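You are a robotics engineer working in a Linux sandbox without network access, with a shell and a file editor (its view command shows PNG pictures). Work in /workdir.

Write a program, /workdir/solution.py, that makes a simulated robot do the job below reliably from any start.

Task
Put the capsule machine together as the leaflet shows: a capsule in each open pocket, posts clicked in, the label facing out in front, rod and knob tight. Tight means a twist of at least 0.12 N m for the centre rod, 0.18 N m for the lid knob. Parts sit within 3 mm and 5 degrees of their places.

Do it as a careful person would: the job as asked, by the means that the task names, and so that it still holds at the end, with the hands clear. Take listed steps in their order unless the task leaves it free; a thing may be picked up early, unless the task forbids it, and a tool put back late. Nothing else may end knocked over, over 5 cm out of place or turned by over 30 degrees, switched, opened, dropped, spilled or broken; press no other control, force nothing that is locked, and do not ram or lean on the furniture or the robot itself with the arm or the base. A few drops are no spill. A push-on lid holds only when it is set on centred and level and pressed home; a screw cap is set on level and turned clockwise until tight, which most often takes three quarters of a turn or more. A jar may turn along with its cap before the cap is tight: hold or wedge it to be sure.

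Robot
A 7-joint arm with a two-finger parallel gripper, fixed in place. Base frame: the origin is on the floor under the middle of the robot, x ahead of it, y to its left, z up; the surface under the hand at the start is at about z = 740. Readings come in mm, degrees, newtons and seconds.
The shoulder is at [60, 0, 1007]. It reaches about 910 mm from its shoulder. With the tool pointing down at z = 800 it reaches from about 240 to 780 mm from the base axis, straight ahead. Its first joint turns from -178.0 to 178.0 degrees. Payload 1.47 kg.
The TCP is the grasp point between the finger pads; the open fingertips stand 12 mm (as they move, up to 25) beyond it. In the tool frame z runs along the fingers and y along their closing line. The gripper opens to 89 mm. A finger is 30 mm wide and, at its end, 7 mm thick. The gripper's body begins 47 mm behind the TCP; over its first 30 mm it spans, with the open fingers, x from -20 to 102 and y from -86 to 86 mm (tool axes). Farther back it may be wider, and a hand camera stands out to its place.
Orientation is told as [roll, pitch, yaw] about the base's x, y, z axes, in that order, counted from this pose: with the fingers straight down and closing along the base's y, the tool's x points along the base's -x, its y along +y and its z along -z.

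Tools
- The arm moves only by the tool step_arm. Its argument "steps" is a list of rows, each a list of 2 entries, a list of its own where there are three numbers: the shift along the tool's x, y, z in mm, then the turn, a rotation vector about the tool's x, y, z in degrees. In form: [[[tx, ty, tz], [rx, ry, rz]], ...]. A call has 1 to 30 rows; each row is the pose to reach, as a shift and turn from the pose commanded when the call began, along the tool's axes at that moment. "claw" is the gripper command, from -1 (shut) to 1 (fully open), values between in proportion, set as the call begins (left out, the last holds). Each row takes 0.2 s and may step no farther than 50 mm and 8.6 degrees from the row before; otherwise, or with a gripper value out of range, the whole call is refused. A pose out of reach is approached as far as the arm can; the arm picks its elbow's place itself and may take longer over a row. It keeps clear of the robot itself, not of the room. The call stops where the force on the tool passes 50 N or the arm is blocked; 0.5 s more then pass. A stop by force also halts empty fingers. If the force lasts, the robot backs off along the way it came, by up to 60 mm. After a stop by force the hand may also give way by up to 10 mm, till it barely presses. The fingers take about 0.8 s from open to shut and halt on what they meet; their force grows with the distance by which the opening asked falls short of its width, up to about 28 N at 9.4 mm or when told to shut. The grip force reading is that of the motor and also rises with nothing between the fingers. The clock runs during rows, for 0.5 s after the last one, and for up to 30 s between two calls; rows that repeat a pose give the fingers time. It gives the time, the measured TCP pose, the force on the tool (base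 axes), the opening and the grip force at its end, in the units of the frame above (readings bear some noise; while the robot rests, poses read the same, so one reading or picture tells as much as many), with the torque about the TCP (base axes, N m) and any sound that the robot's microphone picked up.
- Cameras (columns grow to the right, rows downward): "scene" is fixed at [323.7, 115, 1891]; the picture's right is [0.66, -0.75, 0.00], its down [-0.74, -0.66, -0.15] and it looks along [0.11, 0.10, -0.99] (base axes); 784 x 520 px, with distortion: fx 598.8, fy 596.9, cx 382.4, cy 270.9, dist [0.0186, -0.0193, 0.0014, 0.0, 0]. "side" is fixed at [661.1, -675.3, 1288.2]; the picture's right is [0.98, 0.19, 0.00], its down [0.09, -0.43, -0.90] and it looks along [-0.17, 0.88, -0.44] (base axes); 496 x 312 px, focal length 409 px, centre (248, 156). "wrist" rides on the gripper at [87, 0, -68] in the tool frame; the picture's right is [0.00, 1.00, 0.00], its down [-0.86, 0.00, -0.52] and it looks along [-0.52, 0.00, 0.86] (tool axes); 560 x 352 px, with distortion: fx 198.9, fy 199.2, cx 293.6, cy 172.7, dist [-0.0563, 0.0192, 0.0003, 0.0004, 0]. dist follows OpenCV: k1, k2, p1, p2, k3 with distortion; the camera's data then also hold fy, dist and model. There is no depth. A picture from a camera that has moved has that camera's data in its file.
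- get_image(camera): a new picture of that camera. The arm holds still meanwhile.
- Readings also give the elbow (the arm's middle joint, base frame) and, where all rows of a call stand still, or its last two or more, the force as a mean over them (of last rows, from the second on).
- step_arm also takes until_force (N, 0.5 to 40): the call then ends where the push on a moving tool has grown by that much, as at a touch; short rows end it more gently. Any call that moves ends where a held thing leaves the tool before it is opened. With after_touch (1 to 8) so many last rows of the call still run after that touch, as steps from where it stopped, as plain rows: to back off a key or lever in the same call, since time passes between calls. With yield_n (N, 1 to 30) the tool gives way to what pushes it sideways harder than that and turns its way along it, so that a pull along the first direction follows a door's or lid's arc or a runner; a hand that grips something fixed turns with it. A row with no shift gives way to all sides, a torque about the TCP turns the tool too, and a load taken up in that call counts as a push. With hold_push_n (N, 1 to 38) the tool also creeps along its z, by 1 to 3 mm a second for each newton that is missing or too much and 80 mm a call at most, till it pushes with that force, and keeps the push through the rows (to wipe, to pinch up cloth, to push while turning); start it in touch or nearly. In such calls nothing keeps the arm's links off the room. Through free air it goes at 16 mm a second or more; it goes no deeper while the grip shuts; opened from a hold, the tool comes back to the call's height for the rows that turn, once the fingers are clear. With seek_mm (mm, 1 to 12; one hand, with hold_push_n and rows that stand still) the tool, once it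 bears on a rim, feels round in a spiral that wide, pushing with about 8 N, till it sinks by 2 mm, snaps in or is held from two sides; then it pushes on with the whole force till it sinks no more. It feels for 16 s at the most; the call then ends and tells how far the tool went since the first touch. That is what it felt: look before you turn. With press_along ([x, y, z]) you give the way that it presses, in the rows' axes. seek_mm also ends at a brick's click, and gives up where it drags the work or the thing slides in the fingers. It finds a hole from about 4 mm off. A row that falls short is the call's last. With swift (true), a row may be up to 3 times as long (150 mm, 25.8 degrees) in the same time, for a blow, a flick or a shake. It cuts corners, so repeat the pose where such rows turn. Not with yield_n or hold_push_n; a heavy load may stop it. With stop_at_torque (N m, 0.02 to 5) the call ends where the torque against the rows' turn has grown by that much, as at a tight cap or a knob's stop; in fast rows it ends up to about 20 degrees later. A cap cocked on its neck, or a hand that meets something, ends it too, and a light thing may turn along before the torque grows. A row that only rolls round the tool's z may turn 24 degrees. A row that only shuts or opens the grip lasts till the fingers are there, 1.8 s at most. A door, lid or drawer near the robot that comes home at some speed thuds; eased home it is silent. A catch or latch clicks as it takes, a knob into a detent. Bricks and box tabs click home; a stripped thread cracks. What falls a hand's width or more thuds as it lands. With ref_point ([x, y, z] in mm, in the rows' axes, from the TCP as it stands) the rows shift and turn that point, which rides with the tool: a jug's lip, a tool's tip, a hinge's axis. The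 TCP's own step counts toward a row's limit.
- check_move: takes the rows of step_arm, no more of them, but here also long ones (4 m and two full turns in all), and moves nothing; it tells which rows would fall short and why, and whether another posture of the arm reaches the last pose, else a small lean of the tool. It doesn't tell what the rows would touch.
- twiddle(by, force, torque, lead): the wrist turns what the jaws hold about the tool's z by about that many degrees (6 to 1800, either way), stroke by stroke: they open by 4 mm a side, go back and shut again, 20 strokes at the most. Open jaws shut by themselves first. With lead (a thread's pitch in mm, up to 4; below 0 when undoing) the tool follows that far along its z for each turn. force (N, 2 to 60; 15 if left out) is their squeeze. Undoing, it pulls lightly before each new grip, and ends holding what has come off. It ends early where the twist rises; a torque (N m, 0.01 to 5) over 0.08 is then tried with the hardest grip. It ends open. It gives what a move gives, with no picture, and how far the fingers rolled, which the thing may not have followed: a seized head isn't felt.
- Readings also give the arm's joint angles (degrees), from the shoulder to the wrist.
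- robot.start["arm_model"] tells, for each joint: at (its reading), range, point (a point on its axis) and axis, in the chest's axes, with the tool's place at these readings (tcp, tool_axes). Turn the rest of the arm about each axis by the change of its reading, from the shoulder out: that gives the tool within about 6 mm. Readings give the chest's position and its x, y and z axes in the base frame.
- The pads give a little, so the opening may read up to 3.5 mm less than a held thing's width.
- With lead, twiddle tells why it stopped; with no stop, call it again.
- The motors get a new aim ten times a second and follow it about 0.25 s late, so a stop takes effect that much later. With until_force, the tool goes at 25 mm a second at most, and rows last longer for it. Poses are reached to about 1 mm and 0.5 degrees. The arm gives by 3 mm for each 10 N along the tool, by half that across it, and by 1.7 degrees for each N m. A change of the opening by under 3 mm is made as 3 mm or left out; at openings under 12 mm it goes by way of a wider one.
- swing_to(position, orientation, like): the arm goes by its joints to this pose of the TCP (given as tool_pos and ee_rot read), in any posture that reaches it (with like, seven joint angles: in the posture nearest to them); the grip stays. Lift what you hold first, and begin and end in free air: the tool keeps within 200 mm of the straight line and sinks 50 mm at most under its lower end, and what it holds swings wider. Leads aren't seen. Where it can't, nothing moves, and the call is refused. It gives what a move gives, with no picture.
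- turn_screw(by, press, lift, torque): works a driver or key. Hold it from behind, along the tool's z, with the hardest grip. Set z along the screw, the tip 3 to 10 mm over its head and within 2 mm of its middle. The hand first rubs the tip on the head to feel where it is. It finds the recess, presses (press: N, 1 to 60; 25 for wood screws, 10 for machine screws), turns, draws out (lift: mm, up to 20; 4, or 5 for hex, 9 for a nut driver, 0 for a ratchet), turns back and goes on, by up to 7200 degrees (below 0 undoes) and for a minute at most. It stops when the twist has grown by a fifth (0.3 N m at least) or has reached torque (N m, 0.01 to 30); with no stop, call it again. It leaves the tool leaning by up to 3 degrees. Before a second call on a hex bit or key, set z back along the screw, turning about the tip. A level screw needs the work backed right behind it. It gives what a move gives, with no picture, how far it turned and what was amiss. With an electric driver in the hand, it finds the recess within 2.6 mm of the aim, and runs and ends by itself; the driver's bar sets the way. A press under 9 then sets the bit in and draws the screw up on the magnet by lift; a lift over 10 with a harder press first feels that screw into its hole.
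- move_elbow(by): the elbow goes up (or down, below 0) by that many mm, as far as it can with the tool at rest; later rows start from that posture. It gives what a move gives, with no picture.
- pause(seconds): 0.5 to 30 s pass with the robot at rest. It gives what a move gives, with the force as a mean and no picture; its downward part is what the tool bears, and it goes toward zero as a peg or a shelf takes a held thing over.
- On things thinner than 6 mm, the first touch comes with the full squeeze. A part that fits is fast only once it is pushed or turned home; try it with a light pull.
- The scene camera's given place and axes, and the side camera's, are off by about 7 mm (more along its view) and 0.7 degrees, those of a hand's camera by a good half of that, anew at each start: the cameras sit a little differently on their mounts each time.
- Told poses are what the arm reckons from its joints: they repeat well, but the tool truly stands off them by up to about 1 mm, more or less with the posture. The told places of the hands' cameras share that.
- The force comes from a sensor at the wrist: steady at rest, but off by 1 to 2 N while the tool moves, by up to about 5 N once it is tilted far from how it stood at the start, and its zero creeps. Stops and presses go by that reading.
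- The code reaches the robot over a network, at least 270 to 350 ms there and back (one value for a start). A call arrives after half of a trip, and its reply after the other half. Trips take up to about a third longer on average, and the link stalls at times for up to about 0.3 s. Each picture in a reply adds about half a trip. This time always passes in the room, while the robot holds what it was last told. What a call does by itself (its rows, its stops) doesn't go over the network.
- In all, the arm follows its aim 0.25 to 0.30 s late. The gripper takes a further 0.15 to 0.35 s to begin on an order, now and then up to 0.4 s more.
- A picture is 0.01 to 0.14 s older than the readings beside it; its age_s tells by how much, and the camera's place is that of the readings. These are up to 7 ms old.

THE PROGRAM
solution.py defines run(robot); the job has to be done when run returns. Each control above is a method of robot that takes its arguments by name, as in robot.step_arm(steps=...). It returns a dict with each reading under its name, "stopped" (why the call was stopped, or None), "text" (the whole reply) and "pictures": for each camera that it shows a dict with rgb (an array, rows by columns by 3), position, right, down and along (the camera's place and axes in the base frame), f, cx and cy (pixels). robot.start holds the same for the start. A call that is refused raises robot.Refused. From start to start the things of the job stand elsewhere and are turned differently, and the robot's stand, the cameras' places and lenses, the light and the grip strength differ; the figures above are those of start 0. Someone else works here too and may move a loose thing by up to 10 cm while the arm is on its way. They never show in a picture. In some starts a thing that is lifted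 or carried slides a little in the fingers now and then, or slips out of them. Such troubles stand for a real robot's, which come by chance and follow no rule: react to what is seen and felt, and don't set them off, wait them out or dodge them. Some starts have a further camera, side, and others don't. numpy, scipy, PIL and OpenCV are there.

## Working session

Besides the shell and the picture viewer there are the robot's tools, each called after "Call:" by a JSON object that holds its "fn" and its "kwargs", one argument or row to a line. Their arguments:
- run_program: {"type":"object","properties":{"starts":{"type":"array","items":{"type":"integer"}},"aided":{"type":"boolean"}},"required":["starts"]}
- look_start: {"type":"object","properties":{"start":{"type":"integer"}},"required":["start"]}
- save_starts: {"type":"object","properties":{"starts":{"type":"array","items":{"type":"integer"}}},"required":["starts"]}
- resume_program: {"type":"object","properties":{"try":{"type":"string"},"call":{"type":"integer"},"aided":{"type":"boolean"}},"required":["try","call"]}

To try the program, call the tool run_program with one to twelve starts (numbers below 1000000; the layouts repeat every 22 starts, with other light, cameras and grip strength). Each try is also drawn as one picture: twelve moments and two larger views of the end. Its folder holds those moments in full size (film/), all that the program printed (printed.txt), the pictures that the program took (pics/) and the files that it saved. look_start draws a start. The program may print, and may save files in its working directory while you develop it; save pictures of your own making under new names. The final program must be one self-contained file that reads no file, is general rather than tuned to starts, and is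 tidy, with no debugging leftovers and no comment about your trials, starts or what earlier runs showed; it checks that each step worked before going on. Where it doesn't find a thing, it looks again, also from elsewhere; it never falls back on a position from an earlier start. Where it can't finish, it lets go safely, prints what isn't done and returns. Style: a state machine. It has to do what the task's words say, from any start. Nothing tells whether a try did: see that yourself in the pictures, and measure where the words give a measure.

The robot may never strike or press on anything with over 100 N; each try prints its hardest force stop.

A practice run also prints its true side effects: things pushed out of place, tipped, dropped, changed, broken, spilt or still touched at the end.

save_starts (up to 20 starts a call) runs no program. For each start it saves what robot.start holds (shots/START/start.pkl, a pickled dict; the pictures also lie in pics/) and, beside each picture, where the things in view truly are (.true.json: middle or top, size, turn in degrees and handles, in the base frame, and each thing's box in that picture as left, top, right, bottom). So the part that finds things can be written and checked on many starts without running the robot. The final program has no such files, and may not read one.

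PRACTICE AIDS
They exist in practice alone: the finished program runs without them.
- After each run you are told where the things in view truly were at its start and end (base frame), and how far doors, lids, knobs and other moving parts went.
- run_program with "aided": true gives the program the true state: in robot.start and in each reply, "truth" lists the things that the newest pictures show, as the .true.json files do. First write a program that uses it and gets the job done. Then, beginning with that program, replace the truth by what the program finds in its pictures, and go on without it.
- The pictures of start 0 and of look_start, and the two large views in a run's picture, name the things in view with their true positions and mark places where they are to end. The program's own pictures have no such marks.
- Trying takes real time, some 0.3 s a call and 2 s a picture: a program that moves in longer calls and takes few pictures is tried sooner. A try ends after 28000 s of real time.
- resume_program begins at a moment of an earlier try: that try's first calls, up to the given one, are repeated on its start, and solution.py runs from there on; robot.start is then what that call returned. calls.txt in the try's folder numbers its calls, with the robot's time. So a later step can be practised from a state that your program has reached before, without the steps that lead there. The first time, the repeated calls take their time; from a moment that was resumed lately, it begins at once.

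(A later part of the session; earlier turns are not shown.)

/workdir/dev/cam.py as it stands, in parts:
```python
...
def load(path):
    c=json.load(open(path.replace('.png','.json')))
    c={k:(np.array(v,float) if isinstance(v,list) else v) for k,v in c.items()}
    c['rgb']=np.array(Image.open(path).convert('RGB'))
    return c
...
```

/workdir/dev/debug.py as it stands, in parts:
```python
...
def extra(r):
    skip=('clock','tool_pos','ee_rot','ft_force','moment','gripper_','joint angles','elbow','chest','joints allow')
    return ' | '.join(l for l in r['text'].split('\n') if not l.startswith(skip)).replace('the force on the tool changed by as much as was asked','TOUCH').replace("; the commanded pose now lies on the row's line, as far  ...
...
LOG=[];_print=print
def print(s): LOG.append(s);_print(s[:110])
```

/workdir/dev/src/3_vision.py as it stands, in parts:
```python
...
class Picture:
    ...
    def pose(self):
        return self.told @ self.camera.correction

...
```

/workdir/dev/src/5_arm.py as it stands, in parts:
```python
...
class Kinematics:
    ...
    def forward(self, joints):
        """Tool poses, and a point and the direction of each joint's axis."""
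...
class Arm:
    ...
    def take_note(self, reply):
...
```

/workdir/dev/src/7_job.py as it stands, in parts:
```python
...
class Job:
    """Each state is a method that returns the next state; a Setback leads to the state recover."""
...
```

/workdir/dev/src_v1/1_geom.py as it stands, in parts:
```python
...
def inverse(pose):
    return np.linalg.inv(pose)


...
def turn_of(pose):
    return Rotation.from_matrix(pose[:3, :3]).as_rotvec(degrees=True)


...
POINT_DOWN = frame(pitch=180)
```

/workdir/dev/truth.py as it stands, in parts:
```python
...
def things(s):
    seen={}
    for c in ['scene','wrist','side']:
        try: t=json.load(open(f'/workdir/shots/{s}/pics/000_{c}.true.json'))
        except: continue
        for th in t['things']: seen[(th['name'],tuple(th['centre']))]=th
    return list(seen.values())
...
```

```bash
cd /workdir; sed -n 200,610p dev/src/7_job.py
```

```text
    """Each state is a method that returns the next state; a Setback leads to the state recover."""

    def __init__(self, robot):
        self.robot, self.arm, self.scene = robot, Arm(robot), Scene()
        self.random = np.random.default_rng(0)
        self.part = None         # the part that is being fitted
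        self.setbacks = 0        # with this part
        self.mishaps = 0         # setbacks since it was last picked up
        self.last_seen = None    # a point near which it should be
        self.decoys = []         # poses that turned out not to be it
        self.grip = None
        self.held = None         # its pose in the tool's frame
        self.source = None       # the pose from which it was taken
        self.turn = None         # which of its place's look-alike turns it goes to
        self.aside = None        # the pose at which it is put down instead, for a new grip
        self.misfit = False      # it has to come out of its place again

    def run(self):
        state = self.survey
        while state is not None:
            try:
                state = state()
            except (Setback, self.robot.Refused) as trouble:
                log("SETBACK")  #D
                print(f"{self.part.name if self.part else 'survey'}: {trouble}")
                self.setbacks += 1
                state = self.recover if self.setbacks <= PATIENCE + 4 else None
        left = [part.name for part in self.scene.parts if not part.done]
        print("Not done: " + ", ".join(left) if left else "The capsule machine is assembled.")

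    # ---- states

    def survey(self):
        """Looks over the table, calibrates the hand camera on the machine body and finds the parts."""
        arm, scene = self.arm, self.scene
        arm.camera.correction = np.eye(4)
        pictures = self.sweep()
        scene.table = table_outline(pictures)
        if scene.table is None:
            raise Setback("the table does not show")
        found = [fit for picture in pictures for fit in sightings([picture], BODY, scene.table, [])]
        body, support = calibrate(pictures, max(found, key=lambda fit: fit[1])[0]) if found else (None, 0.0)
        if support < SEEN:
            raise Setback("the machine body does not show")
        scene.body.pose = body
        scene.leaflet.pose = find_leaflet(pictures, scene.table, arm.kinematics.shoulder)
        scene.take_stock(pictures, [RACK])
        if scene.rack.pose is None:
            raise Setback("the rack does not show")
        if not scene.fill_rack(pictures):
            loaded = [*scene.things(), (Shape([box(143, 80, 0, 170)]), scene.rack.pose)]
            pictures += [arm.look_at(carry(side, [0, 0, 80]), 300, yaw_of(side) + 90, loaded, pitches=(20, 0, 40))
                         for side in look_alikes(scene.rack.pose, 2)]
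            if not scene.fill_rack(pictures):
                raise Setback("the label does not show")
        pictures += self.look_around(carry(body, [0, 0, 100]), 200, (135, 45, -45, -135))
        body, support = calibrate(pictures, body)
        if support < 0.6:
            raise Setback("the machine body does not show clearly")
        scene.body.pose = facing_front(pictures, body)
        log(f"calibrated {support:.2f} {show(arm.camera.correction)} body {show(scene.body.pose)} leaflet {scene.leaflet.pose is not None}")  #D
        scene.take_stock(pictures)
        return self.next_part

    def next_part(self):
        if self.part is not None:
            self.part.done = True
        checkpoint(self)  #D
        self.part = next((part for part in self.scene.parts if not part.done), None)
        if self.part is None:
            return self.finish
        log(f"=== {self.part.name}")  #D
        self.setbacks, self.decoys, self.misfit, self.arm.sounds = 0, [], False, ""
        self.last_seen = None if self.part.pose is None else self.part.pose[:3, 3]
        return self.find if self.part.pose is None else self.approach

    def find(self):
        """Looks for the part all over the table, and closely where it was last seen."""
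        part, scene = self.part, self.scene
        pictures = self.sweep()
        scene.take_stock(pictures, left_out=part)
        if self.last_seen is not None:
            spot = grounded([self.last_seen], scene.things(part))[0] + 20 * UP
            close = self.look_around(spot, 250, 25 * (self.setbacks % 3 - 1) + np.array([100, 0, -100]))
            if np.linalg.norm((spot - scene.body.pose[:3, 3])[:2]) < 130 and scene.track_body(close, part):
                if not self.misfit and scene.sits_in_place(close, part):
                    return self.secure
            pictures = close + pictures
        part.seated = False
        pose, quality = scene.search(pictures, part, self.decoys, self.random)
        if quality < SEEN - 0.1:
            raise Setback("it does not show anywhere")
        part.pose = pose
        return self.approach

    def approach(self):
        """Measures the part from close by, and plans how to take it."""
        part, arm, scene = self.part, self.arm, self.scene
        self.plan()
        tool = part.pose @ self.grip.tool
        point, yaw = carry(tool, self.grip.pinch[:3, 3]), yaw_of(tool @ frame(yaw=90)) - 90
        yaws = [yaw]
        if part.shape is BRUSH or not stands_on_table(part.pose):
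            yaws.insert(0, yaw + np.copysign(75, (arm.kinematics.azimuth(point) - yaw) % 360 - 180))
        pictures = [arm.look_at(point, 170, each, scene.things()) for each in yaws][::-1]
        pose, quality = scene.measure(pictures, part, part.pose)
        log(f"close q {quality:.2f} change {show(inverse(part.pose) @ pose)} at {show(pose)}", pictures, [(part.shape, pose)])  #D
        if quality < SEEN + 0.05:
            self.decoys.append(part.pose)
            raise Setback("it is not where it was seen")
        distance, angle = gap(part.pose, pose)
        part.pose, self.last_seen = pose, carry(pose, part.shape.middle)
        if distance > 3 or angle > 4 or tilt_of(pose) > TIPPED:
            self.plan()
        return self.grasp

    def grasp(self):
        part, arm = self.part, self.arm
        self.source, self.mishaps, self.misfit = part.pose, 0, False
        self.close_on(part.pose, self.grip)
        miss = carry(inverse(arm.pose), (part.pose @ self.grip.tool)[:3, 3])
        self.held = frame(miss[0], 0, miss[2]) @ inverse(self.grip.tool)
        arm.gripped = arm.opening
        log(f"grip w {arm.opening} F {arm.reply['ft_force']} miss {miss.round(1)}")  #D
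        if not arm.move(shifted(arm.aim, HANDLING[part.shape].draw * UP), 10):
            raise Setback("it does not come up")
        return self.bring

    def bring(self):
        """Carries the part over its goal, and measures there how it sits in the hand."""
        part, arm, scene = self.part, self.arm, self.scene
        hover = shifted(self.goal() @ inverse(self.held), (self.catches()[0] + HOVER) * UP)
        arm.travel(hover, scene.things(part), carry(self.held, part.shape.skin))
        picture = arm.picture()
        self.held = fit_in_hand(picture, part.shape, self.held, self.grip.pinch)
        part.pose = picture.tool @ self.held
        if self.aside is None and not scene.track_body([picture], part):
            self.mishaps += 1
            raise Setback("the machine is not where it was")
        return self.insert

    def insert(self):
        """Lowers the part by feel; where it catches on a rim, tries again a little to the side."""
        part, arm, handling = self.part, self.arm, HANDLING[self.part.shape]
        goal, catches = self.goal(), np.array(self.catches())
        slack = 6 if self.aside is not None else 12 if part.shape is PANE else handling.proud + 3.3
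        stretch = (3, 0.7, 0) if part.shape is PANE else (1, 1, 0)
        height = catches[0] + HOVER - 3
        for peck in PECKS[:13 if self.setbacks == 0 else None]:
            target = shifted(goal @ inverse(self.held), carry(frame(yaw=yaw_of(goal)), peck * stretch))
            start = shifted(target, height * UP)
            lifted = shifted(arm.aim, max(start[2, 3] - arm.aim[2, 3], 0) * UP)
            arm.follow([*between(arm.aim, lifted, 10, 5), *between(lifted, start, 10, 3)])
            height = self.sink(target, catches, 4)
            if height > slack and abs(catches - height).min() > 4:
                height = self.sink(target, catches, 11)
            log(f"sunk {show(inverse(goal) @ arm.pose @ self.held)} F {arm.reply['ft_force']} M {arm.reply['moment']}")  #D
            if height < -5:
                raise Setback("it meets nothing where its seat should be")
            if height < slack:
                break
            height += 3.5
        else:
            raise Setback("it does not go in")
        in_line = np.linalg.norm((arm.pose - goal)[:2, 3]) < 2 and tilt_of(arm.pose @ POINT_DOWN) < 2
        return self.screw if handling.torque and in_line and self.aside is None else self.release

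    def release(self):
        self.let_go()
        self.arm.set_jaws(self.grip.loose)
        self.withdraw(self.grip.depth + 20)
        if self.aside is None:
            return self.check
        raise Setback("it was put down for a new grip")

    def check(self):
        picture = self.arm.picture()
        self.scene.track_body([picture], self.part)
        if not self.scene.sits_in_place([picture], self.part):
            raise Setback("it does not show in its place")
        return self.secure

    def secure(self):
        if HANDLING[self.part.shape].torque:
            return self.screw
        return self.click if self.part.shape is POST else self.next_part

    def click(self):
        """Presses on the post with the shut fingers, harder step by step, till it is heard to click."""
        arm = self.arm
        before = self.feel_top()
        for _ in range(12):
            if "snap" in arm.sounds or "click" in arm.sounds or arm.reply["ft_force"][2] > 40:
                break
            arm.move(shifted(arm.aim, -3 * UP), 1.5)
        log(f"press F {arm.reply['ft_force']} {arm.pose[2, 3]:.1f} {arm.sounds}")  #D
        after = self.feel_top(again=True)
        self.withdraw(20)
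        if after > 2.5 or not ("snap" in arm.sounds or "click" in arm.sounds or after < max(before - 1, 0.8)):
            self.misfit = after > 4 or self.setbacks % 2 == 1
            raise Setback("it does not click in")
        return self.next_part

    def screw(self):
        """Turns the rod or the knob by its top, stroke by stroke, till it is hard to turn."""
        part, arm, handling = self.part, self.arm, HANDLING[self.part.shape]
        if arm.gripped:
            self.let_go()
            part.seated = True
        else:
            rise = self.feel_top()
            self.withdraw(20)
            self.take_in_place(grips(part.shape)[:1], rise)
        for _ in range(int(handling.proud / THREAD_PITCH / 2.5) + 3):
            arm.call("twiddle", by=900, lead=THREAD_PITCH, torque=handling.torque)
            log(f"twiddle {arm.pose[2, 3]:.1f} {extra(arm.reply)}")  #D
            if arm.stopped:
                break
        verdict = arm.stopped
        arm.set_jaws(self.grip.loose)
        self.withdraw(self.grip.depth + 20)
        self.scene.track_body([arm.picture()], part)
        rise = self.feel_top()
        self.withdraw(20)
        if rise > 2.2:
            self.take_in_place(grips(part.shape)[:1], rise)
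            self.misfit = bool(verdict) or rise > handling.proud - 1
            if verdict:
                arm.call("twiddle", by=-900, lead=-THREAD_PITCH)
            raise Setback("it does not screw down")
        return self.tighten

    def tighten(self):
        """Gives the last twist in small steps, and measures it at rest. The rod's thin shaft would
        slip in the fingers, so it is taken by its collar."""
        arm, shape = self.arm, self.part.shape
        asked = HANDLING[shape].torque
        collar = [Grip(ROD, frame(z=72, pitch=tilt), 22, -np.sign(tilt) * 9, 6) for tilt in (-40, -50, 55)]
        self.take_in_place(collar if shape is ROD else grips(shape)[:1], 0)
        axis = frame(*carry(arm.pose, self.grip.pinch[:3, 3]))
        torques = [arm.torque_about(axis)]
        while len(torques) < 24 and np.mean(torques[-3:]) - torques[0] < asked + 0.09:
            arm.follow([axis @ frame(yaw=-turn) @ inverse(axis) @ arm.aim for turn in (0.5, 1, 1.5)])
            torques.append(arm.torque_about(axis))
        arm.set_jaws(self.grip.loose)
        torque = np.mean(torques[-3:]) - arm.torque_about(axis)
        log(f"torques {np.round(torques, 2).tolist()} -> {torque:.2f}")  #D
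        self.withdraw(self.grip.depth + 20)
        if torque < asked + 0.04:
            raise Setback("it is not tight yet")
        print(f"{self.part.name}: tight at {torque:.2f} N m")
        return self.next_part

    def recover(self):
        """With the part in hand, tries once more and then puts it back; else draws back and looks anew."""
        arm = self.arm
        if arm.gripped:
            self.mishaps += 1
            if self.mishaps > 1 or self.setbacks > PATIENCE:
                self.aside = self.source
            if self.mishaps < 5 and self.setbacks < PATIENCE + 3:
                return self.bring
            arm.move(shifted(arm.aim, (TABLE - arm.aim[2, 3]) * UP), 4, until_force=4)
        if self.held is not None:
            self.let_go()
        if arm.opening < WIDE_OPEN - 5:
            arm.set_jaws(max(arm.opening + 7, 14))
            self.withdraw(45)
        if self.setbacks > PATIENCE:
            return self.finish
        return self.survey if self.part is None else self.find

    def finish(self):
        pose = self.arm.raised(self.arm.aim, TABLE + 380)[0]
        if pose is not None:
            self.arm.move(pose)

    # ---- what the states share

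    def sweep(self):
        """Pictures of the whole table from high up, from a little elsewhere after each setback."""
        arm = self.arm
        overview = Picture(self.robot.start["pictures"]["scene"], Camera())
        green = overview.on_level(np.argwhere(overview.colours["green"])[::20, ::-1], TABLE)
        ahead = np.percentile(arm.kinematics.azimuth(green), [3, 97]).mean() + (0, 8, -8)[self.setbacks % 3]
        side = np.copysign(36, arm.kinematics.azimuth(arm.pose[:3, 3]) - ahead)
        pictures = []
        for azimuth in (ahead + side, ahead, ahead - side):
            eye = arm.kinematics.shoulder + 410 * heading(azimuth)
            pose = frame(*eye[:2], TABLE + 430, azimuth + 180, 38) @ POINT_DOWN @ frame(*-arm.camera.mount[:3, 3])
            room = room_for(hand(WIDE_OPEN).skin, [pose], self.scene.things())[0]
            arm.travel(shifted(pose, max(TRAVEL_ROOM + 5 - room, 0) * UP), self.scene.things())
            pictures.append(arm.picture())
        return pictures

    def look_around(self, point, distance, turns):
        facing = self.arm.kinematics.azimuth(point) + 180
        return [self.arm.look_at(point, distance, facing + turn, self.scene.things(), pitches=(15, 0, 30, 50, 70))
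                for turn in turns]

    def plan(self):
        """Chooses a grip that leads to the part's place or, failing that, to a spot for a new grip."""
        part, scene, kinematics = self.part, self.scene, self.arm.kinematics
        others, place = scene.things(part), scene.place_of(part)

        def choice(targets, rise):
            return choose_grip(kinematics, part.shape, look_alikes(part.pose, part.symmetry), targets, rise, others)

        def spots():
            if part.slot is not None:
                yield look_alikes(scene.rack.pose @ part.slot, part.shape.symmetry)
            points = free_spots(scene.table, kinematics.shoulder, others, part.pose[:3, 3])
            sides = [frame(pitch=pitch, roll=roll) for pitch, roll in ((90, 0), (-90, 0), (0, 90), (0, -90))]
            for attitudes in ([np.eye(4)] * (part.slot is None), sides * (part.shape is not PANE)):
                yield [laid_on(part.shape, point, frame(yaw=yaw) @ attitude)
                       for point, yaw, attitude in itertools.product(points, range(0, 360, 45), attitudes)]

        direct = choice(look_alikes(place, part.symmetry), HANDLING[part.shape].catches[0] + HOVER)
        detours = (choice(targets, HANDLING[part.shape].draw + 5) for targets in spots() if targets)
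        chosen = direct or next(filter(None, detours), None)
        if chosen is None:
            raise Setback("there is no way to grip it")
        self.grip, part.pose, target = chosen
        self.turn, self.aside = inverse(place) @ target, None if direct else target

    def goal(self):
        return self.scene.place_of(self.part) @ self.turn if self.aside is None else self.aside

    def catches(self):
        handling = HANDLING[self.part.shape]
        return handling.catches if self.aside is None else (handling.draw - 12,)

    def close_on(self, pose, grip):
        """Slides the fingers onto a part at a pose and shuts them."""
        arm, tool = self.arm, pose @ grip.tool
        arm.set_jaws(grip.wide)
        arm.travel(tool @ frame(z=-grip.depth - 12), self.scene.things())
        if not arm.move(tool, 4, until_force=6) and gap(arm.pose, tool)[0] > 3:
            raise Setback("the fingers ran into something")
        arm.set_jaws(0)
        if abs(arm.opening - grip.width) > 1.5 + 0.05 * grip.width:
            raise Setback(f"the fingers shut to {arm.opening} mm instead of {grip.width} mm")

    def station(self, options, rise):
        """The first of some grips that reaches the part in its place, and the part's pose for it."""
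        poses = look_alikes(shifted(self.scene.body.pose @ self.part.seat, rise * UP), self.part.symmetry)
        for grip in options:
            pose = best_station(self.arm.kinematics, poses, grip, grip.wide, 10, self.scene.things(self.part))[1]
            if pose is not None:
                return grip, pose
        raise Setback("it cannot be reached in its place")

    def take_in_place(self, options, rise):
        self.grip, pose = self.station(options, rise)
        self.close_on(pose, self.grip)

    def feel_top(self, again=False):
        """Sets the shut fingertips on the part and tells how far it stands over its place."""
        arm, shape = self.arm, self.part.shape
        if again:
            arm.move(shifted(arm.pose, 4 * UP))
        else:
            grip, pose = self.station([Grip(shape, frame(z=shape.height), 0)], 0)
            tool = min(look_alikes(pose @ grip.tool, 4), key=lambda alike: gap(alike, arm.pose)[1])
            arm.set_jaws(0)
            arm.travel(shifted(tool, (HANDLING[shape].proud + 12) * UP), self.scene.things())
        arm.move(shifted(arm.aim, -28 * UP), 1.2, until_force=3.5)
        rise = arm.pose[2, 3] - tip_length(0) - shape.height - self.scene.place_of(self.part)[2, 3]
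        log(f"top {rise:.1f} F {arm.reply['ft_force']}")  #D
        if rise < -4:
            raise Setback("it is not in its place")
        return rise

    def sink(self, target, catches, force):
        """Goes down till the push has grown by force, slowly near each rim; tells the height over target."""
        heights = [self.arm.aim[2, 3] - target[2, 3]]
        while heights[-1] > -8:
            near_rim = abs(np.r_[catches, HANDLING[self.part.shape].proud] - heights[-1] + 3).min() < 6
            heights.append(heights[-1] - (1.5 if near_rim else 4))
        if len(heights) > 1:
            self.arm.follow([shifted(target, height * UP) for height in heights[1:]], until_force=force)
        return self.arm.pose[2, 3] - target[2, 3]

    def let_go(self):
        """Notes that the part no longer rides with the hand."""
        self.part.pose = self.arm.pose @ self.held
        self.last_seen = carry(self.part.pose, self.part.shape.middle)
        if not self.arm.gripped:
            self.part.pose = None
        self.arm.gripped, self.held = 0.0, None

    def withdraw(self, distance):
        """Draws the fingers back and opens them wide as soon as there is room."""
        arm = self.arm
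        back = arm.aim @ frame(z=-distance)
        higher = [shifted(back, rise * UP) for rise in range(20, 160, 20)]
        room = room_for(hand(WIDE_OPEN).skin, higher, self.scene.things())
        arm.follow([*between(arm.aim, back, 15, 5), *between(back, higher[np.argmax(room > 5)], 20, 5)])
        arm.set_jaws(WIDE_OPEN)


def run(robot):
    return debug_run(robot)  #D
    Job(robot).run()
```

```bash
cd /workdir; cat dev/debug.py dev/ev.py dev/lg.sh dev/ov.py dev/ed.py dev/build.py; ls runs | tail -15; nproc
```

```text
# ---- debug
import pickle,re,time,traceback,base64,zlib
SHAPES={k:v for k,v in list(globals().items()) if isinstance(v,Shape)}
NAME={id(v):k for k,v in SHAPES.items()}
class Spy:
    def __init__(s,robot): s.r=robot; s.n=0; s.clock=0; s.start=robot.start; s.Refused=robot.Refused
    def __getattr__(s,k):
        def f(**kw):
            s.n+=1; r=getattr(s.r,k)(**kw); s.truth=r.get('truth'); s.clock=r.get('clock',s.clock)
            if k!='get_image':
                TRACE.append(f"{s.n} {k} { {a:(b if a!='steps' else (len(b),b[-1])) for a,b in kw.items() if a not in('like','position','orientation')} } -> t {r.get('clock')} {r.get('tool_pos')} {r.get('ee_rot')} F {r.get('ft_force')} M {r.get('moment')} w {r.get('gripper_width')} q {r.get('joint angles')} {extra(r)}")
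                if 'heard' in r['text'] or (r['stopped'] and 'as was asked' not in r['stopped']): log('  ! '+k+' '+extra(r))
            return r
        return f
TRACE=[];SPY=None;EV=[]
def extra(r):
    skip=('clock','tool_pos','ee_rot','ft_force','moment','gripper_','joint angles','elbow','chest','joints allow')
    return ' | '.join(l for l in r['text'].split('\n') if not l.startswith(skip)).replace('the force on the tool changed by as much as was asked','TOUCH').replace("; the commanded pose now lies on the row's line, as far along as the tool got",'')
def show(p):
    e=Rotation.from_matrix(p[:3,:3]).as_euler('xyz',degrees=True)
    return '['+' '.join(f'{v:.1f}' for v in p[:3,3])+' / '+' '.join(f'{v:.1f}' for v in e)+']'
def overlay(p,fits,k=2):
    im=cv2.resize(np.clip(p.rgb*125,0,255).astype(np.uint8),None,fx=k,fy=k,interpolation=cv2.INTER_CUBIC)
    for (sh,pose),c in zip(fits,itertools.cycle([(0,255,0),(0,255,255),(255,0,255)])):
        pts=visible_edges(p,sh,pose)[0];px=p.project(carry(pose,pts));px=px[p.lookup(p.clear,px)>0]
        for u,v in (px+.5)*k-.5: im[int(round(v)),int(round(u))]=c
    return im
def log(s,pictures=(),fits=()):
    LOG.append(f'{SPY.n}@{SPY.clock:.0f} {s}'.replace('np.float64','').replace('np.float32',''))
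    for p in pictures:
        n=getattr(p,'n',0)
        cv2.imwrite(f'o{n:03d}_{s.split()[0]}.jpg',overlay(p,fits)[...,::-1],[1,93,cv2.IMWRITE_JPEG_SAMPLING_FACTOR,cv2.IMWRITE_JPEG_SAMPLING_FACTOR_444])
        EV.append(dict(n=n,tag=s.split()[0],part=JOB.part and JOB.part.name,told=p.told,opening=p.opening,mount=p.camera.mount,corr=p.camera.correction,fits=[(NAME.get(id(a)),b) for a,b in fits],things=[(NAME.get(id(a)),b) for a,b in JOB.scene.things(JOB.part)],held=getattr(JOB,'held',None),table=JOB.scene.table,truth=getattr(p,'truth',None),pinch=getattr(getattr(JOB,'grip',None),'pinch',None)))
_pic=Arm.picture
def _p(s):
    p=_pic(s);p.n=SPY.n;p.truth=SPY.truth;return p
Arm.picture=_p
def checkpoint(job):
    sc=job.scene
    st=dict(parts=[{k:v for k,v in vars(p).items() if k not in('shape','base')} for p in sc.everything],table=sc.table,kin=vars(job.arm.kinematics),cam=vars(job.arm.camera),aim=job.arm.aim,reply={k:v for k,v in job.arm.reply.items() if k not in('pictures','truth')},n=SPY.n)
    pickle.dump(st,open(f'cp{SPY.n:03d}.pkl','wb'))
    if ONLY is not None: sc.parts.sort(key=lambda p: not any(o in p.name for o in ONLY))
    nxt=next((p for p in sc.parts if not p.done),None)
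    if ONLY is not None and nxt and not any(o in nxt.name for o in ONLY): raise StopIteration
_fin=Job.finish
def _finish(s):
    if SKIP and s.part is not None and s.part.shape not in (DECK,WHEEL,ROD,LID):
        log('SKIPPED '+s.part.name);s.part.seated=False;return s.next_part
    return _fin(s)
Job.finish=_finish
def debug_run(robot):
    global SPY,JOB
    SPY=Spy(robot);t0=time.process_time()
    try:
        if RESUME:
            st=pickle.loads(zlib.decompress(base64.b64decode(RESUME)));SPY.n=st['n']
            SPY.start=SPY.get_image(camera='scene')
            def init(a,robot):
                a.robot=robot;a.gripped=0.0;a.sounds='';a.kinematics=Kinematics.__new__(Kinematics);vars(a.kinematics).update(st['kin']);a.camera=Camera();vars(a.camera).update(st['cam']);a.take_note(robot.pause(seconds=0.5));a.aim=st['aim'] if gap(st['aim'],a.pose)[0]<2 else a.pose
            Arm.__init__=init
            JOB=Job(SPY);JOB.scene.table=st['table'] if 'table' in st else st['job']['table']
            for p in JOB.scene.everything:
                d=[d for d in st['parts'] if d['name']==p.name][0];vars(p).update({k:v for k,v in d.items() if k!='place'})
                if d.get('fitted'): p.seated=p.done=True
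            JOB.survey=JOB.next_part
        else: JOB=Job(SPY)
        JOB.run()
    except StopIteration: pass
    except Exception: LOG.append(traceback.format_exc());_print(LOG[-1])
    print(f'END calls {SPY.n} clock {SPY.clock:.0f} cpu {time.process_time()-t0:.0f}')
    open('trace.txt','w').write('\n'.join(TRACE));open('log.txt','w').write('\n'.join(LOG));pickle.dump(EV,open('ev.pkl','wb'))
LOG=[];_print=print
def print(s): LOG.append(s);_print(s[:110])
import glob,sys,json,time,pickle
exec('\n'.join(open(f).read() for f in sorted(glob.glob('/workdir/dev/src/*.py'))))
exec(open('/workdir/dev/debug.py').read())
print=_print
def log(s,*a): print(s)
from cam import load
from mont import mont
np.set_printoptions(precision=2,suppress=True,linewidth=200)
class Run:
    def __init__(s,name):
        s.d=glob.glob(f'/workdir/runs/{name}' if '_' in name else f'/workdir/runs/{name}_*')[0];s.ev=pickle.load(open(s.d+'/ev.pkl','rb'))
        s.files=sorted(glob.glob(s.d+'/pics/*wrist.png'));s.pos=np.array([json.load(open(f[:-3]+'json'))['position'] for f in s.files])
        s.cam=Camera(s.ev[0]['mount']);s.cam.correction=s.ev[-1]['corr']
    def e(s,n): return [e for e in s.ev if e['n']==n][-1]
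    def pic(s,n):
        e=s.e(n);i=np.linalg.norm(s.pos-e['told'][:3,3],axis=1).argmin();return Picture(load(s.files[i]),s.cam,e['opening'])
    def raw(s,i,o=88.8): return Picture(load(s.files[i]),s.cam,o)
    def things(s,n): return [(SHAPES[a],b) for a,b in s.e(n)['things']]
    def cp(s,i=0): return {p['name']:p for p in pickle.load(open(sorted(glob.glob(s.d+'/cp*.pkl'))[i],'rb'))['parts']}
def ortho(p,pose,x0,x1,y0,y1,k=6):
    X,Y=np.meshgrid(np.arange(x0,x1,1/k),np.arange(y1,y0,-1/k));px=p.project(carry(pose,np.dstack([X,Y,0*X]))).astype(np.float32)
    im=np.clip(cv2.remap(p.rgb,px[...,0],px[...,1],cv2.INTER_CUBIC)*125,0,255).astype(np.uint8)
    for x in range(-200,200,10):
        for y in range(-200,300,10):
            if x0<x<x1 and y0<y<y1: cv2.circle(im,(int((x-x0)*k),int((y1-y)*k)),2 if x%50==0 and y%50==0 else 1,(255,0,255),-1)
    return im
#!/bin/bash
sed -e 's/; the commanded pose is now the measured one//; s/mean force: [^|]*| *//; s/stopped in row [0-9]*: //; s/\.0\([] ,]\)/\1/g; s/-0\([] ,]\)/0\1/g; s/\([^0-9]\)0\./\1./g' /workdir/runs/$1/log.txt | cut -c1-${2:-170}
# ov.py run cols scale x0 y0 x1 y1 n...   (crop in original px)
import sys,glob,numpy as np
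from PIL import Image
sys.path.insert(0,'/workdir/dev')
from mont import mont
x0,y0,x1,y1=[2*int(v) for v in sys.argv[4:8]]
def f(n):
    d=sys.argv[1]
    if ':' in n: s,n=n.split(':');d=f'{d}_start{s}'
    return glob.glob(f'/workdir/runs/{d}/o{int(n):03d}_*.jpg' if '_' in d else f'/workdir/runs/{d}_*/o{int(n):03d}_*.jpg')[0]
mont([np.array(Image.open(f(n)))[y0:y1,x0:x1] for n in sys.argv[8:]],int(sys.argv[2]),float(sys.argv[3])/2)
import glob
def rep(a,b,cnt=1):
    hits=[f for f in glob.glob('/workdir/dev/src/*.py') if a in open(f).read()]
    assert len(hits)==1,(hits,a)
    s=open(hits[0]).read();assert s.count(a)==cnt,(s.count(a),a);open(hits[0],'w').write(s.replace(a,b))
def repdef(name,new):
    import re
    pat=re.compile(r'^( *)(def|class) '+name+r'\b.*\n(?:(?:\1 +.*)?\n)*',re.M)
    hits=[f for f in glob.glob('/workdir/dev/src/*.py') if pat.search(open(f).read())]
    assert len(hits)==1,(hits,name)
    s=open(hits[0]).read();assert len(pat.findall(s))==1,name;m=pat.search(s)
    open(hits[0],'w').write(s[:m.start()]+(new.strip('\n')+('\n\n' if m.group(1) else '\n\n\n') if new else '')+s[m.end():])
# build.py [final] [only=a,b] [resume=path]
import sys,glob,base64,zlib
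A=dict((a.split('=')+[1])[:2] for a in sys.argv[1:])
s='\n\n\n'.join(open(f).read().strip('\n') for f in sorted(glob.glob('/workdir/dev/src/*.py')))+'\n'
if 'final' in A: s=''.join(l for l in s.splitlines(True) if not l.rstrip().endswith('#D'))
else:
    s+=open('/workdir/dev/debug.py').read()+f"ONLY={A['only'].split(',') if 'only' in A else None}\nRESUME={base64.b64encode(zlib.compress(open(A['resume'],'rb').read())) if 'resume' in A else None}\n"
    s+=f"SKIP={'skip' in A}\n"+(f"PATIENCE={A['skip']}\n" if 'skip' in A else '')
    if 'add' in A: s+=open(A['add']).read()
compile(s,'solution.py','exec');open('/workdir/solution.py','w').write(s);print(len(s.splitlines()),'lines')
012_start2
013_start2
014_start0
015_start10
015_start11
015_start12
015_start13
015_start15
015_start18
015_start4
015_start5
015_start6
015_start7
015_start8
015_start9
2
```

```bash
cd /workdir; for s in 4 5 6 7 9 10 13; do echo "== $s"; head -c 700 runs/015_start$s/trace.txt; echo; head -3 runs/015_start$s/printed.txt | cut -c1-300; done
```

```text
== 4
5 step_arm {'steps': (4, [[0.0, 0.0, -78.7], [0.0, 0.0, 0.0]])} -> t 3.0 [467.3, -233.0, 1119.4] [0.0, 0.0, 0.0] F [0.0, 0.0, -0.1] M [0.0, 0.0, 0.0] w 88.7 q [-29.0, -0.9, -0.8, 92.9, 0.0, 87.9, 150.2] 
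survey: it found no way there; nothing moved
survey: it found no way there; nothing moved
survey: it found no way there; nothing moved
== 5

survey: there is no free way for the arm
survey: there is no free way for the arm
survey: there is no free way for the arm
== 6
5 step_arm {'steps': (2, [[0.0, 0.0, -43.0], [0.0, 0.0, 0.0]])} -> t 2.6 [478.3, -193.5, 1119.7] [0.0, -0.1, 0.0] F [0.1, -0.1, -0.2] M [0.01, 0.01, 0.0] w 88.7 q [-26.2, -2.6, 1.3, 94.7, 0.0, 87.8, 155.1] 
survey: it found no way there; nothing moved
survey: it found no way there; nothing moved
survey: it found no way there; nothing moved
== 7
5 step_arm {'steps': (3, [[0.099, 0.099, -56.6], [0.0, 0.0, -0.0]])} -> t 2.8 [170.2, -345.4, 1119.9] [0.1, 0.1, 0.1] F [-0.1, 0.1, -0.2] M [-0.02, -0.02, 0.0] w 88.8 q [-72.9, -21.3, 0.5, 112.8, 0.1, 88.5, 107.4] 
survey: it found no way there; nothing moved
survey: it found no way there; nothing moved
survey: it found no way there; nothing moved
== 9
1 swing_to {} -> t 3.7 [383.9, 205.7, 1063.1] [0.2, 37.9, -147.5] F [0.0, 0.1, 0.3] M [-0.03, 0.02, -0.01] w 88.8 q [31.7, -46.7, 0.8, 155.2, 0.7, 33.7, -0.4] 
3 swing_to {} -> t 6.0 [442.7, -24.0, 1062.9] [0.1, 38.1, 176.8] F [0.2, 0.2, -0.1] M [-0.03, 0.02, -0.02] w 88.8 q [-3.4, -46.8, -0.3, 155.3, 0.0, 33.4, -0.4] 
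7 swing_to {} -> t 8.9 [408.8, 159.6, 1064.2] [0.0, 38.0, -155.8] F [-0.2, 0.4, 0.2] M [-0.06, -0.01, -0.05] w 88.8 q [24.2, -46.8, 0.5, 155.1, 0.2, 33.7, 0.2] 
9 swing_to {} -> t 11.4 [435.4, -77.1, 1063.3] [0.0, 38.2, 168.5] F [0.1, 0.4, -0.3] M [-0.06, -0.02, -0.05] w 88.8 q [-11.3, -47.0, -0.3, 155.4, -0.3, 33.4, 0.1] 
13 step_arm {'steps': (3, [[34.693, 0.0, -44.406], [-0
survey: it found no way there; nothing moved
survey: it found no way there; nothing moved
survey: it found no way there; nothing moved
== 10
5 step_arm {'steps': (3, [[0.0, 0.0, -53.8], [0.0, 0.0, 0.0]])} -> t 2.7 [427.3, -295.6, 1119.7] [0.0, 0.0, 0.0] F [-0.1, 0.0, -0.2] M [0.01, -0.01, 0.0] w 88.8 q [-38.5, -0.4, -0.3, 92.3, 0.0, 88.2, 141.2] 
survey: it found no way there; nothing moved
survey: it found no way there; nothing moved
survey: it found no way there; nothing moved
== 13
5 step_arm {'steps': (3, [[0.0, 0.0, -69.1], [0.0, 0.0, 0.0]])} -> t 2.8 [435.2, -94.1, 1119.3] [0.0, 0.0, 0.0] F [-0.5, 0.5, -0.4] M [-0.06, -0.09, 0.0] w 88.9 q [-33.5, -17.7, 15.8, 109.2, 4.7, 87.9, 161.3] 
survey: it found no way there; nothing moved
survey: it found no way there; nothing moved
survey: it found no way there; nothing moved
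```

```bash
cd /workdir; ls runs/015_start9 runs/015_start9/film; cat runs/015_start9/calls.txt | cut -c1-250 | head -20
```

```text
runs/015_start9:
calls.txt
ev.pkl
film
film.png
log.txt
pics
printed.txt
solution.py
trace.txt

runs/015_start9/film:
00_0s.png
01_0s.png
02_6s.png
03_6s.png
04_6s.png
05_6s.png
06_11s.png
07_11s.png
08_11s.png
09_11s.png
10_14s.png
11_14s.png
1 3.7 s swing_to
2 4.1 s get_image
3 6.0 s swing_to
4 6.4 s get_image
5 8.9 s swing_to
6 9.3 s get_image
7 11.4 s swing_to
8 11.8 s get_image
9 14.2 s step_arm
```

View /workdir/start0/pics/000_side.png

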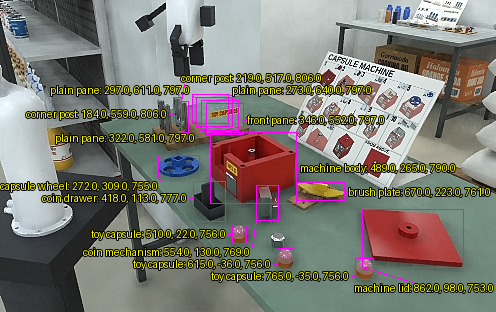

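View /workdir/runs/015_start9/film/11_14s.png

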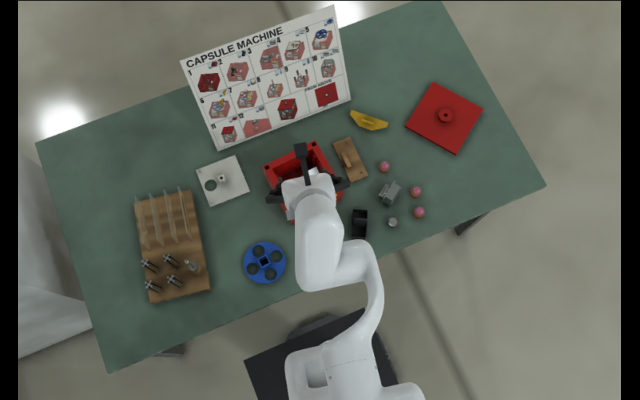

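```bash
cd /workdir; python3 -c "
import pickle,numpy as np
for s in (9,4,5):
    d=pickle.load(open(f'shots/{s}/start.pkl','rb'))
    m=d['arm_model']
    print(s,d['chest position'],m['range'],m['at'])
print(m['point'],m['axis'])
"; grep -n -B3 -A3 "no way there" runs/015_start12/log.txt | cut -c1-200; for s in 8 11 12 15 18; do python3 - <<E
import re,numpy as np
q=np.array([eval(m) for m in re.findall(r' q (\[[^\]]*\])',open('/workdir/runs/015_start$s/trace.txt').read())])
print($s,q.min(0),q.max(0))
E
done
```

```text
9 [-0.1, 0.0, 1007.1] [[-175.0, 175.0], [-116.0, 118.0], [-175.0, 175.0], [-3.0, 181.0], [-175.0, 175.0], [-95.0, 178.0], [-175.0, 175.0]] [68.69, -38.04, -36.83, 126.52, -21.98, 85.98, -139.97]
4 [-0.0, -0.1, 1006.8] [[-175.0, 175.0], [-116.0, 118.0], [-175.0, 175.0], [-3.0, 181.0], [-175.0, 175.0], [-95.0, 178.0], [-175.0, 175.0]] [-29.33, -2.07, -0.45, 107.08, -0.05, 74.96, 150.21]
5 [0.1, -0.1, 1007.0] [[-175.0, 175.0], [-116.0, 118.0], [-175.0, 175.0], [-3.0, 181.0], [-175.0, 175.0], [-95.0, 178.0], [-175.0, 175.0]] [82.32, -59.65, -48.67, 126.4, -41.02, 99.22, -135.45]
[[60.0, 0.0, 0.0], [60.0, 0.0, 0.0], [26.2, -250.6, 148.0], [67.6, -238.5, 177.9], [337.6, -44.0, 290.1], [337.6, -44.0, 290.1], [391.7, 9.3, 193.0]] [[0.0, 0.0, 1.0], [-0.991, 0.1337, 0.0], [-0.1154, -0.8552, 0.5052], [-0.6037, 0.4643, 0.6481], [0.7034, 0.6928, 0.1589], [-0.7017, 0.7124, 0.0001], [-0.001, -0.0009, -1.0]]
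189-468@1021 plan score 0.7 grip [-20.6 0.0 63.8 / 180.0 -75.0 180.0] pinch [ 9. 19.]
190-474@1035 grip w 18.1 F [-0.1, 0.0, 0.0] miss [ 0.3 -0.   0.1]
191-477@1038 SETBACK
192:post 1: it found no way there; nothing moved
193-480@1042 inhand q 0.56 [-0.9 -0.4 0.2 / -0.0 0.4 -0.1] slid q 0.60 [-1.7 -0.1 5.1 / 0.0 -3.8 -0.1] w 18.1
194-482@1048 sunk [-0.2 0.2 -0.1 / 0.1 0.1 0.1] F [-0.3, -0.2, 0.4] M [-0.02, -0.02, 0.01]
195-485@1053 SETBACK
8 [  -8.6  -47.1  -73.2   36.9  -17.6   -7.9 -149.6] [ 85.8  69.7  19.6 174.7  41.1 108.6 142. ]
11 [  -5.1  -47.1  -12.8   34.9  -45.7   13.3 -173.2] [ 83.2  78.8  14.4 155.5  51.2 129.8 172.2]
12 [ -12.5  -47.2  -15.9   36.  -110.7   15.5 -147.3] [103.5  64.   17.7 158.8  67.9 120.7 164.4]
15 [ -24.1  -47.1  -17.8   35.5  -80.1    6.3 -152.5] [ 81.   81.3  14.3 155.6 109.  122.4 144.4]
18 [  -6.9  -47.   -31.9   33.7  -90.4    4.8 -140. ] [ 80.6  81.3  14.4 155.4  56.7 105.7 140.1]
```

```bash
cd /workdir; cat > dev/x2.py <<'E'
def _survey(self):
    arm=self.arm;k=arm.kinematics
    def sw(q):
        q=np.array(q,float);pose=k.forward(q[None])[0][0]
        a=Rotation.from_matrix((pose@POINT_DOWN)[:3,:3]).as_euler('xyz',degrees=True)
        try:
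            arm.take_note(self.robot.swing_to(position=pose[:3,3].tolist(),orientation=a.tolist(),like=q.tolist()));arm.aim=pose;return f'ok{int(abs(arm.joints-q).max())}'
        except self.robot.Refused as e:
            ch=inverse(arm.aim)@pose
            r=self.robot.check_move(steps=[[ch[:3,3].tolist(),turn_of(ch).tolist()]])
            LOG.append(f'{q} {e} // {extra(r)}')
            return 'NO'
    for q2,q4,q6 in ((-47,155,33),(-38,146,34),(-28,135,35),(-15,120,37)):
        out=[]
        for q1 in (20,-10,-20,-30,-40,-60,-80,0,60,90,120,60): out.append(f'{q1}:{sw([q1,q2,0,q4,0,q6,0])}')
        print(f'{q2} '+' '.join(out))
    raise StopIteration
Job.survey=_survey
E
python3 dev/build.py add=dev/x2.py
```

```text
1895 lines
```

Call:
{"fn": "run_program", "kwargs": {
  "starts": [9],
  "aided": true
}}

```text
start 9: the program ran to its end; ended at 86 s after 56 calls; force stops 0; side effects: none; picture: runs/016_start9/film.png
truly, at the start (base frame, mm): machine body middle [530.0, -111.0, 790.0], turned -85.0 degrees; coin drawer middle [373.0, -209.0, 777.0], turned -118.0 degrees; coin mechanism middle [419.0, -321.0, 769.0], turned 124.0 degrees; deck plate middle [645.0, 90.0, 754.0], turned 90.0 degrees; capsule wheel middle [378.0, 69.0, 755.0], turned 5.0 degrees; brush plate middle [642.0, -360.0, 755.0], turned -44.0 degrees; toy capsule middle [341.0, -378.0, 756.0], turned 85.0 degrees; toy capsule middle [500.0, -347.0, 756.0], turned -98.0 degrees; toy capsule middle [398.0, -396.0, 756.0], turned -86.0 degrees; plain pane middle [592.0, 327.0, 797.0], turned -9.0 degrees; plain pane middle [586.0, 290.0, 797.0], turned -9.0 degrees; plain pane middle [580.0, 252.0, 797.0], turned -9.0 degrees; front pane middle [574.0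, 215.0, 797.0], turned -9.0 degrees; machine lid middle [570.0, -573.0, 753.0], turned 35.0 degrees; corner post middle [473.0, 343.0, 806.0], turned -99.0 degrees; corner post middle [464.0, 289.0, 806.0], turned -99.0 degrees
truly, at the end (base frame, mm): machine body middle [530.0, -111.0, 790.0], turned -85.0 degrees; coin drawer middle [373.0, -209.0, 777.0], turned -118.0 degrees; coin mechanism middle [419.0, -321.0, 769.0], turned 124.0 degrees; deck plate middle [645.0, 90.0, 754.0], turned 90.0 degrees; capsule wheel middle [378.0, 69.0, 755.0], turned 5.0 degrees; brush plate middle [642.0, -360.0, 755.0], turned -44.0 degrees; toy capsule middle [341.0, -378.0, 756.0], turned 85.0 degrees; toy capsule middle [500.0, -347.0, 756.0], turned -98.0 degrees; toy capsule middle [398.0, -396.0, 756.0], turned -86.0 degrees; plain pane middle [592.0, 327.0, 797.0], turned -9.0 degrees; plain pane middle [586.0, 290.0, 797.0], turned -9.0 degrees; plain pane middle [580.0, 252.0, 797.0], turned -9.0 degrees; front pane middle [574.0, 215.0, 797.0], turned -9.0 degrees; machine lid middle [570.0, -573.0, 753.0], turned 35.0 degrees; corner post middle [473.0, 343.0, 806.0], turned -99.0 degrees; corner post middle [464.0, 289.0, 806.0], turned -99.0 degrees
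-47 20:ok1 -10:ok0 -20:ok0 -30:NO -40:NO -60:NO -80:NO 0:ok0 60:ok1 90:ok0 120:NO 60:ok0
-38 20:ok0 -10:ok0 -20:ok0 -30:ok0 -40:ok0 -60:ok1 -80:NO 0:ok0 60:ok1 90:ok1 120:NO 60:ok0
-28 20:ok0 -10:ok0 -20:ok0 -30:ok0 -40:ok1 -60:ok1 -80:ok1 0:ok0 60:ok1 90:ok1 120:NO 60:ok1
-15 20:ok0 -10:ok0 -20:ok0 -30:ok0 -40:ok1 -60:ok1 -80:ok0 0:ok0 60:ok2 90:ok3 120:ok3 60:ok1
END calls 56 clock 86 cpu 0
```

```bash
cd /workdir; cut -c1-400 runs/016_start9/log.txt; python3 - <<'E'
import pickle,numpy as np,json,glob
for s in range(22):
    d=pickle.load(open(f'shots/{s}/start.pkl','rb'))
    t=json.load(open(glob.glob(f'shots/{s}/pics/*scene.true.json')[0]))
    th=t if isinstance(t,list) else t.get('things',t)
    az=[np.degrees(np.arctan2(x['middle'][1],x['middle'][0]-60)) for x in th if 'middle' in x]
    print(s,np.round(d['joint angles']).astype(int),d['tool_pos'],'az',int(min(az)),int(max(az)),'scene',np.round(d['pictures']['scene']['position']).astype(int))
E
```

```text
[-30. -47.   0. 155.   0.  33.   0.] it found no way there; nothing moved // every row is in reach
[-40. -47.   0. 155.   0.  33.   0.] it found no way there; nothing moved // every row is in reach
[-60. -47.   0. 155.   0.  33.   0.] it found no way there; nothing moved // every row is in reach
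[-80. -47.   0. 155.   0.  33.   0.] it found no way there; nothing moved // every row is in reach
[120. -47.   0. 155.   0.  33.   0.] it found no way there; nothing moved // would fall short: row 1 (row 1: the arm would meet the robot's body; short by 25.0 mm and 4.0 degrees; no clear posture reaches the last pose from here; it does with the tool turned by [-6.0, 10.0, 9.0] degrees about the base axes)
-47 20:ok1 -10:ok0 -20:ok0 -30:NO -40:NO -60:NO -80:NO 0:ok0 60:ok1 90:ok0 120:NO 60:ok0
[-80. -38.   0. 146.   0.  34.   0.] it found no way there; nothing moved // every row is in reach
[120. -38.   0. 146.   0.  34.   0.] it found no way there; nothing moved // every row is in reach
-38 20:ok0 -10:ok0 -20:ok0 -30:ok0 -40:ok0 -60:ok1 -80:NO 0:ok0 60:ok1 90:ok1 120:NO 60:ok0
[120. -28.   0. 135.   0.  35.   0.] it found no way there; nothing moved // every row is in reach
-28 20:ok0 -10:ok0 -20:ok0 -30:ok0 -40:ok1 -60:ok1 -80:ok1 0:ok0 60:ok1 90:ok1 120:NO 60:ok1
-15 20:ok0 -10:ok0 -20:ok0 -30:ok0 -40:ok1 -60:ok1 -80:ok0 0:ok0 60:ok2 90:ok3 120:ok3 60:ok1
END calls 56 clock 86 cpu 0Traceback (most recent call last):
  File "<stdin>", line 7, in <module>
ValueError: min() iterable argument is empty
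```

```bash
cd /workdir; cat dev/truth.py | head -20; python3 - <<'E'
import pickle,numpy as np,json,glob
for s in range(22):
    d=pickle.load(open(f'shots/{s}/start.pkl','rb'))
    t=json.load(open(glob.glob(f'shots/{s}/pics/*scene.true.json')[0]))
    if s==0: print(str(t)[:400])
    th=t if isinstance(t,list) else t.get('things',t)
    key=[k for k in th[0] if 'middle' in k][0]
    az=[np.degrees(np.arctan2(x[key][1],x[key][0]-60)) for x in th if key in x]
    print(s,np.round(d['joint angles']).astype(int),d['tool_pos'],'az',int(min(az)),int(max(az)),'scene',np.round(d['pictures']['scene']['position']).astype(int))
E
```

```text
import json,numpy as np
def things(s):
    seen={}
    for c in ['scene','wrist','side']:
        try: t=json.load(open(f'/workdir/shots/{s}/pics/000_{c}.true.json'))
        except: continue
        for th in t['things']: seen[(th['name'],tuple(th['centre']))]=th
    return list(seen.values())
if __name__=='__main__':
    for s in range(22):
        T=things(s);P=[t for t in T if 'pane' in t['name']];f=[t for t in P if 'front' in t['name']][0]
        a=np.radians(f['yaw']);R=np.array([[np.cos(a),np.sin(a)],[-np.sin(a),np.cos(a)]])
        b=[t for t in T if 'body' in t['name']][0];d=np.array(b['centre'][:2])-[60,0]
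        rel=lambda t:tuple((R@(np.array(t['centre'][:2])-f['centre'][:2])).round().astype(int).tolist())
        print(s,[(rel(t),int(t['yaw']-f['yaw']),t['tilt']) for t in T if t['name'] in('plain pane','corner post')],'body r',int(np.hypot(*d)),'relyaw',int((b['yaw']+90-np.degrees(np.arctan2(d[1],d[0]))+180)%360-180),sorted({t['name'] for t in T}-{'plain pane','corner post','front pane','machine body','coin drawer','coin mechanism','deck plate','capsule wheel','brush plate','toy capsule','machine lid'}))
{'time_s': 0.0, 'things': [{'name': 'machine body', 'centre': [489.0, 265.0, 790.0], 'size': [160.0, 165.0, 100.0], 'yaw': -46.0, 'tilt': 0, 'foot_top_z': [740.0, 840.0], 'box': [325, 196, 418, 293]}, {'name': 'coin drawer', 'centre': [418.0, 113.0, 777.0], 'size': [42.0, 80.0, 75.0], 'yaw': -134.0, 'tilt': 0, 'foot_top_z': [740.0, 815.0], 'box': [412, 318, 430, 341]}, {'name': 'coin mechanism', 'Traceback (most recent call last):
  File "<stdin>", line 7, in <module>
IndexError: list index out of range
```

```bash
cd /workdir/dev; python3 - <<'E'
import pickle,numpy as np,json,glob
from truth import things
for s in range(22):
    d=pickle.load(open(f'../shots/{s}/start.pkl','rb'))
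    th=things(s)
    az=[np.degrees(np.arctan2(x['centre'][1],x['centre'][0]-60)) for x in th]
    print(s,np.round(d['joint angles']).astype(int),np.round(d['tool_pos']).astype(int),'az',int(min(az)),int(max(az)),'scene',np.round(d['pictures']['scene']['position']).astype(int),'side' in d['pictures'] and np.round(d['pictures']['side']['position']).astype(int))
E
```

```text
0 [  63  -29  -28  122  -13   83 -141] [ 377  156 1074] az -3 77 scene [ 324  115 1891] [ 661 -675 1288]
1 [  48    3    0   97    0   80 -132] [ 387  369 1071] az -5 80 scene [  61   39 2189] [ 528 -724 1105]
2 [  68  -39  -38  126  -22   87 -142] [ 383   83 1069] az -15 72 scene [  67   78 2139] [-342  527 1120]
3 [  67  -13   -1  120    0   73 -114] [ 229  375 1031] az -6 80 scene [ 151  263 1827] [ 644 -627 1256]
4 [-29  -2   0 107   0  75 150] [ 467 -233 1041] az -54 40 scene [  18   66 2144] [  49  638 1298]
5 [  82  -60  -49  126  -41   99 -135] [ 392    9 1050] az -63 34 scene [ 193  -59 1904] [ 226  724 1331]
6 [-26  -4   2 103   0  81 155] [ 479 -194 1077] az -70 26 scene [  36 -197 2232] [  174 -1253  1127]
7 [-73 -22   1 123   0  79 107] [ 171 -346 1063] az -64 20 scene [ 102 -578 2192] [  75  650 1082]
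8 [  48   -6    1  110    0   76 -131] [ 355  340 1048] az -9 80 scene [ 105  131 2208] [-358  651 1169]
9 [  69  -38  -37  126  -22   86 -140] [ 379   99 1064] az -53 39 scene [  91   53 2238] [ 168  738 1305]
10 [-39  -2   0 102   0  79 141] [ 428 -296 1066] az -61 26 scene [ 186 -371 1831] [-486 -958 1421]
11 [  50  -24    1  128    0   76 -130] [ 287  275 1044] az -2 78 scene [ 130  -95 2172] [ 976 -492 1326]
12 [  69   -2    0   93    0   89 -111] [ 228  434 1124] az -12 78 scene [ 369  -74 1832] [-389  529 1210]
13 [-33 -19  16 121   5  77 161] [ 435  -94 1051] az -64 35 scene [ 158  -97 1921] [    5 -1071  1268]
14 [-31  -1   0  96   0  85 149] [ 465 -244 1102] az -68 39 scene [ 130 -133 2190] [  317 -1392  1377]
15 [  68  -20    0  112    0   88 -112] [ 197  340 1121] az -14 70 scene [ 330 -118 2268] [ 907 -713 1322]
16 [-83 -50  52 128  37  89 136] [ 408  -54 1030] az -8 69 scene [ 327   79 1851] [ 747 -643 1278]
17 [  84  -40  -54  106  -32   99 -148] [ 450   13 1121] az -59 33 scene [ 211  -38 1854] [  96  644 1301]
18 [  56  -10    0  114    0   77 -123] [ 292  356 1055] az 2 76 scene [ 193  358 1827] [-383  422 1117]
19 [  85  -47  -52  110  -36  102 -144] [ 436    1 1112] az -11 74 scene [ 453  -68 1845] [ 583 -633 1317]
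20 [-40 -13   4 114   1  79 144] [ 395 -241 1068] az -66 31 scene [ 265 -226 1856] [ -306 -1138  1373]
21 [-103  -66   42  117   42  115  117] [ 362  -63 1112] az -65 33 scene [ 624 -295 1858] [-179 -854 1230]
```

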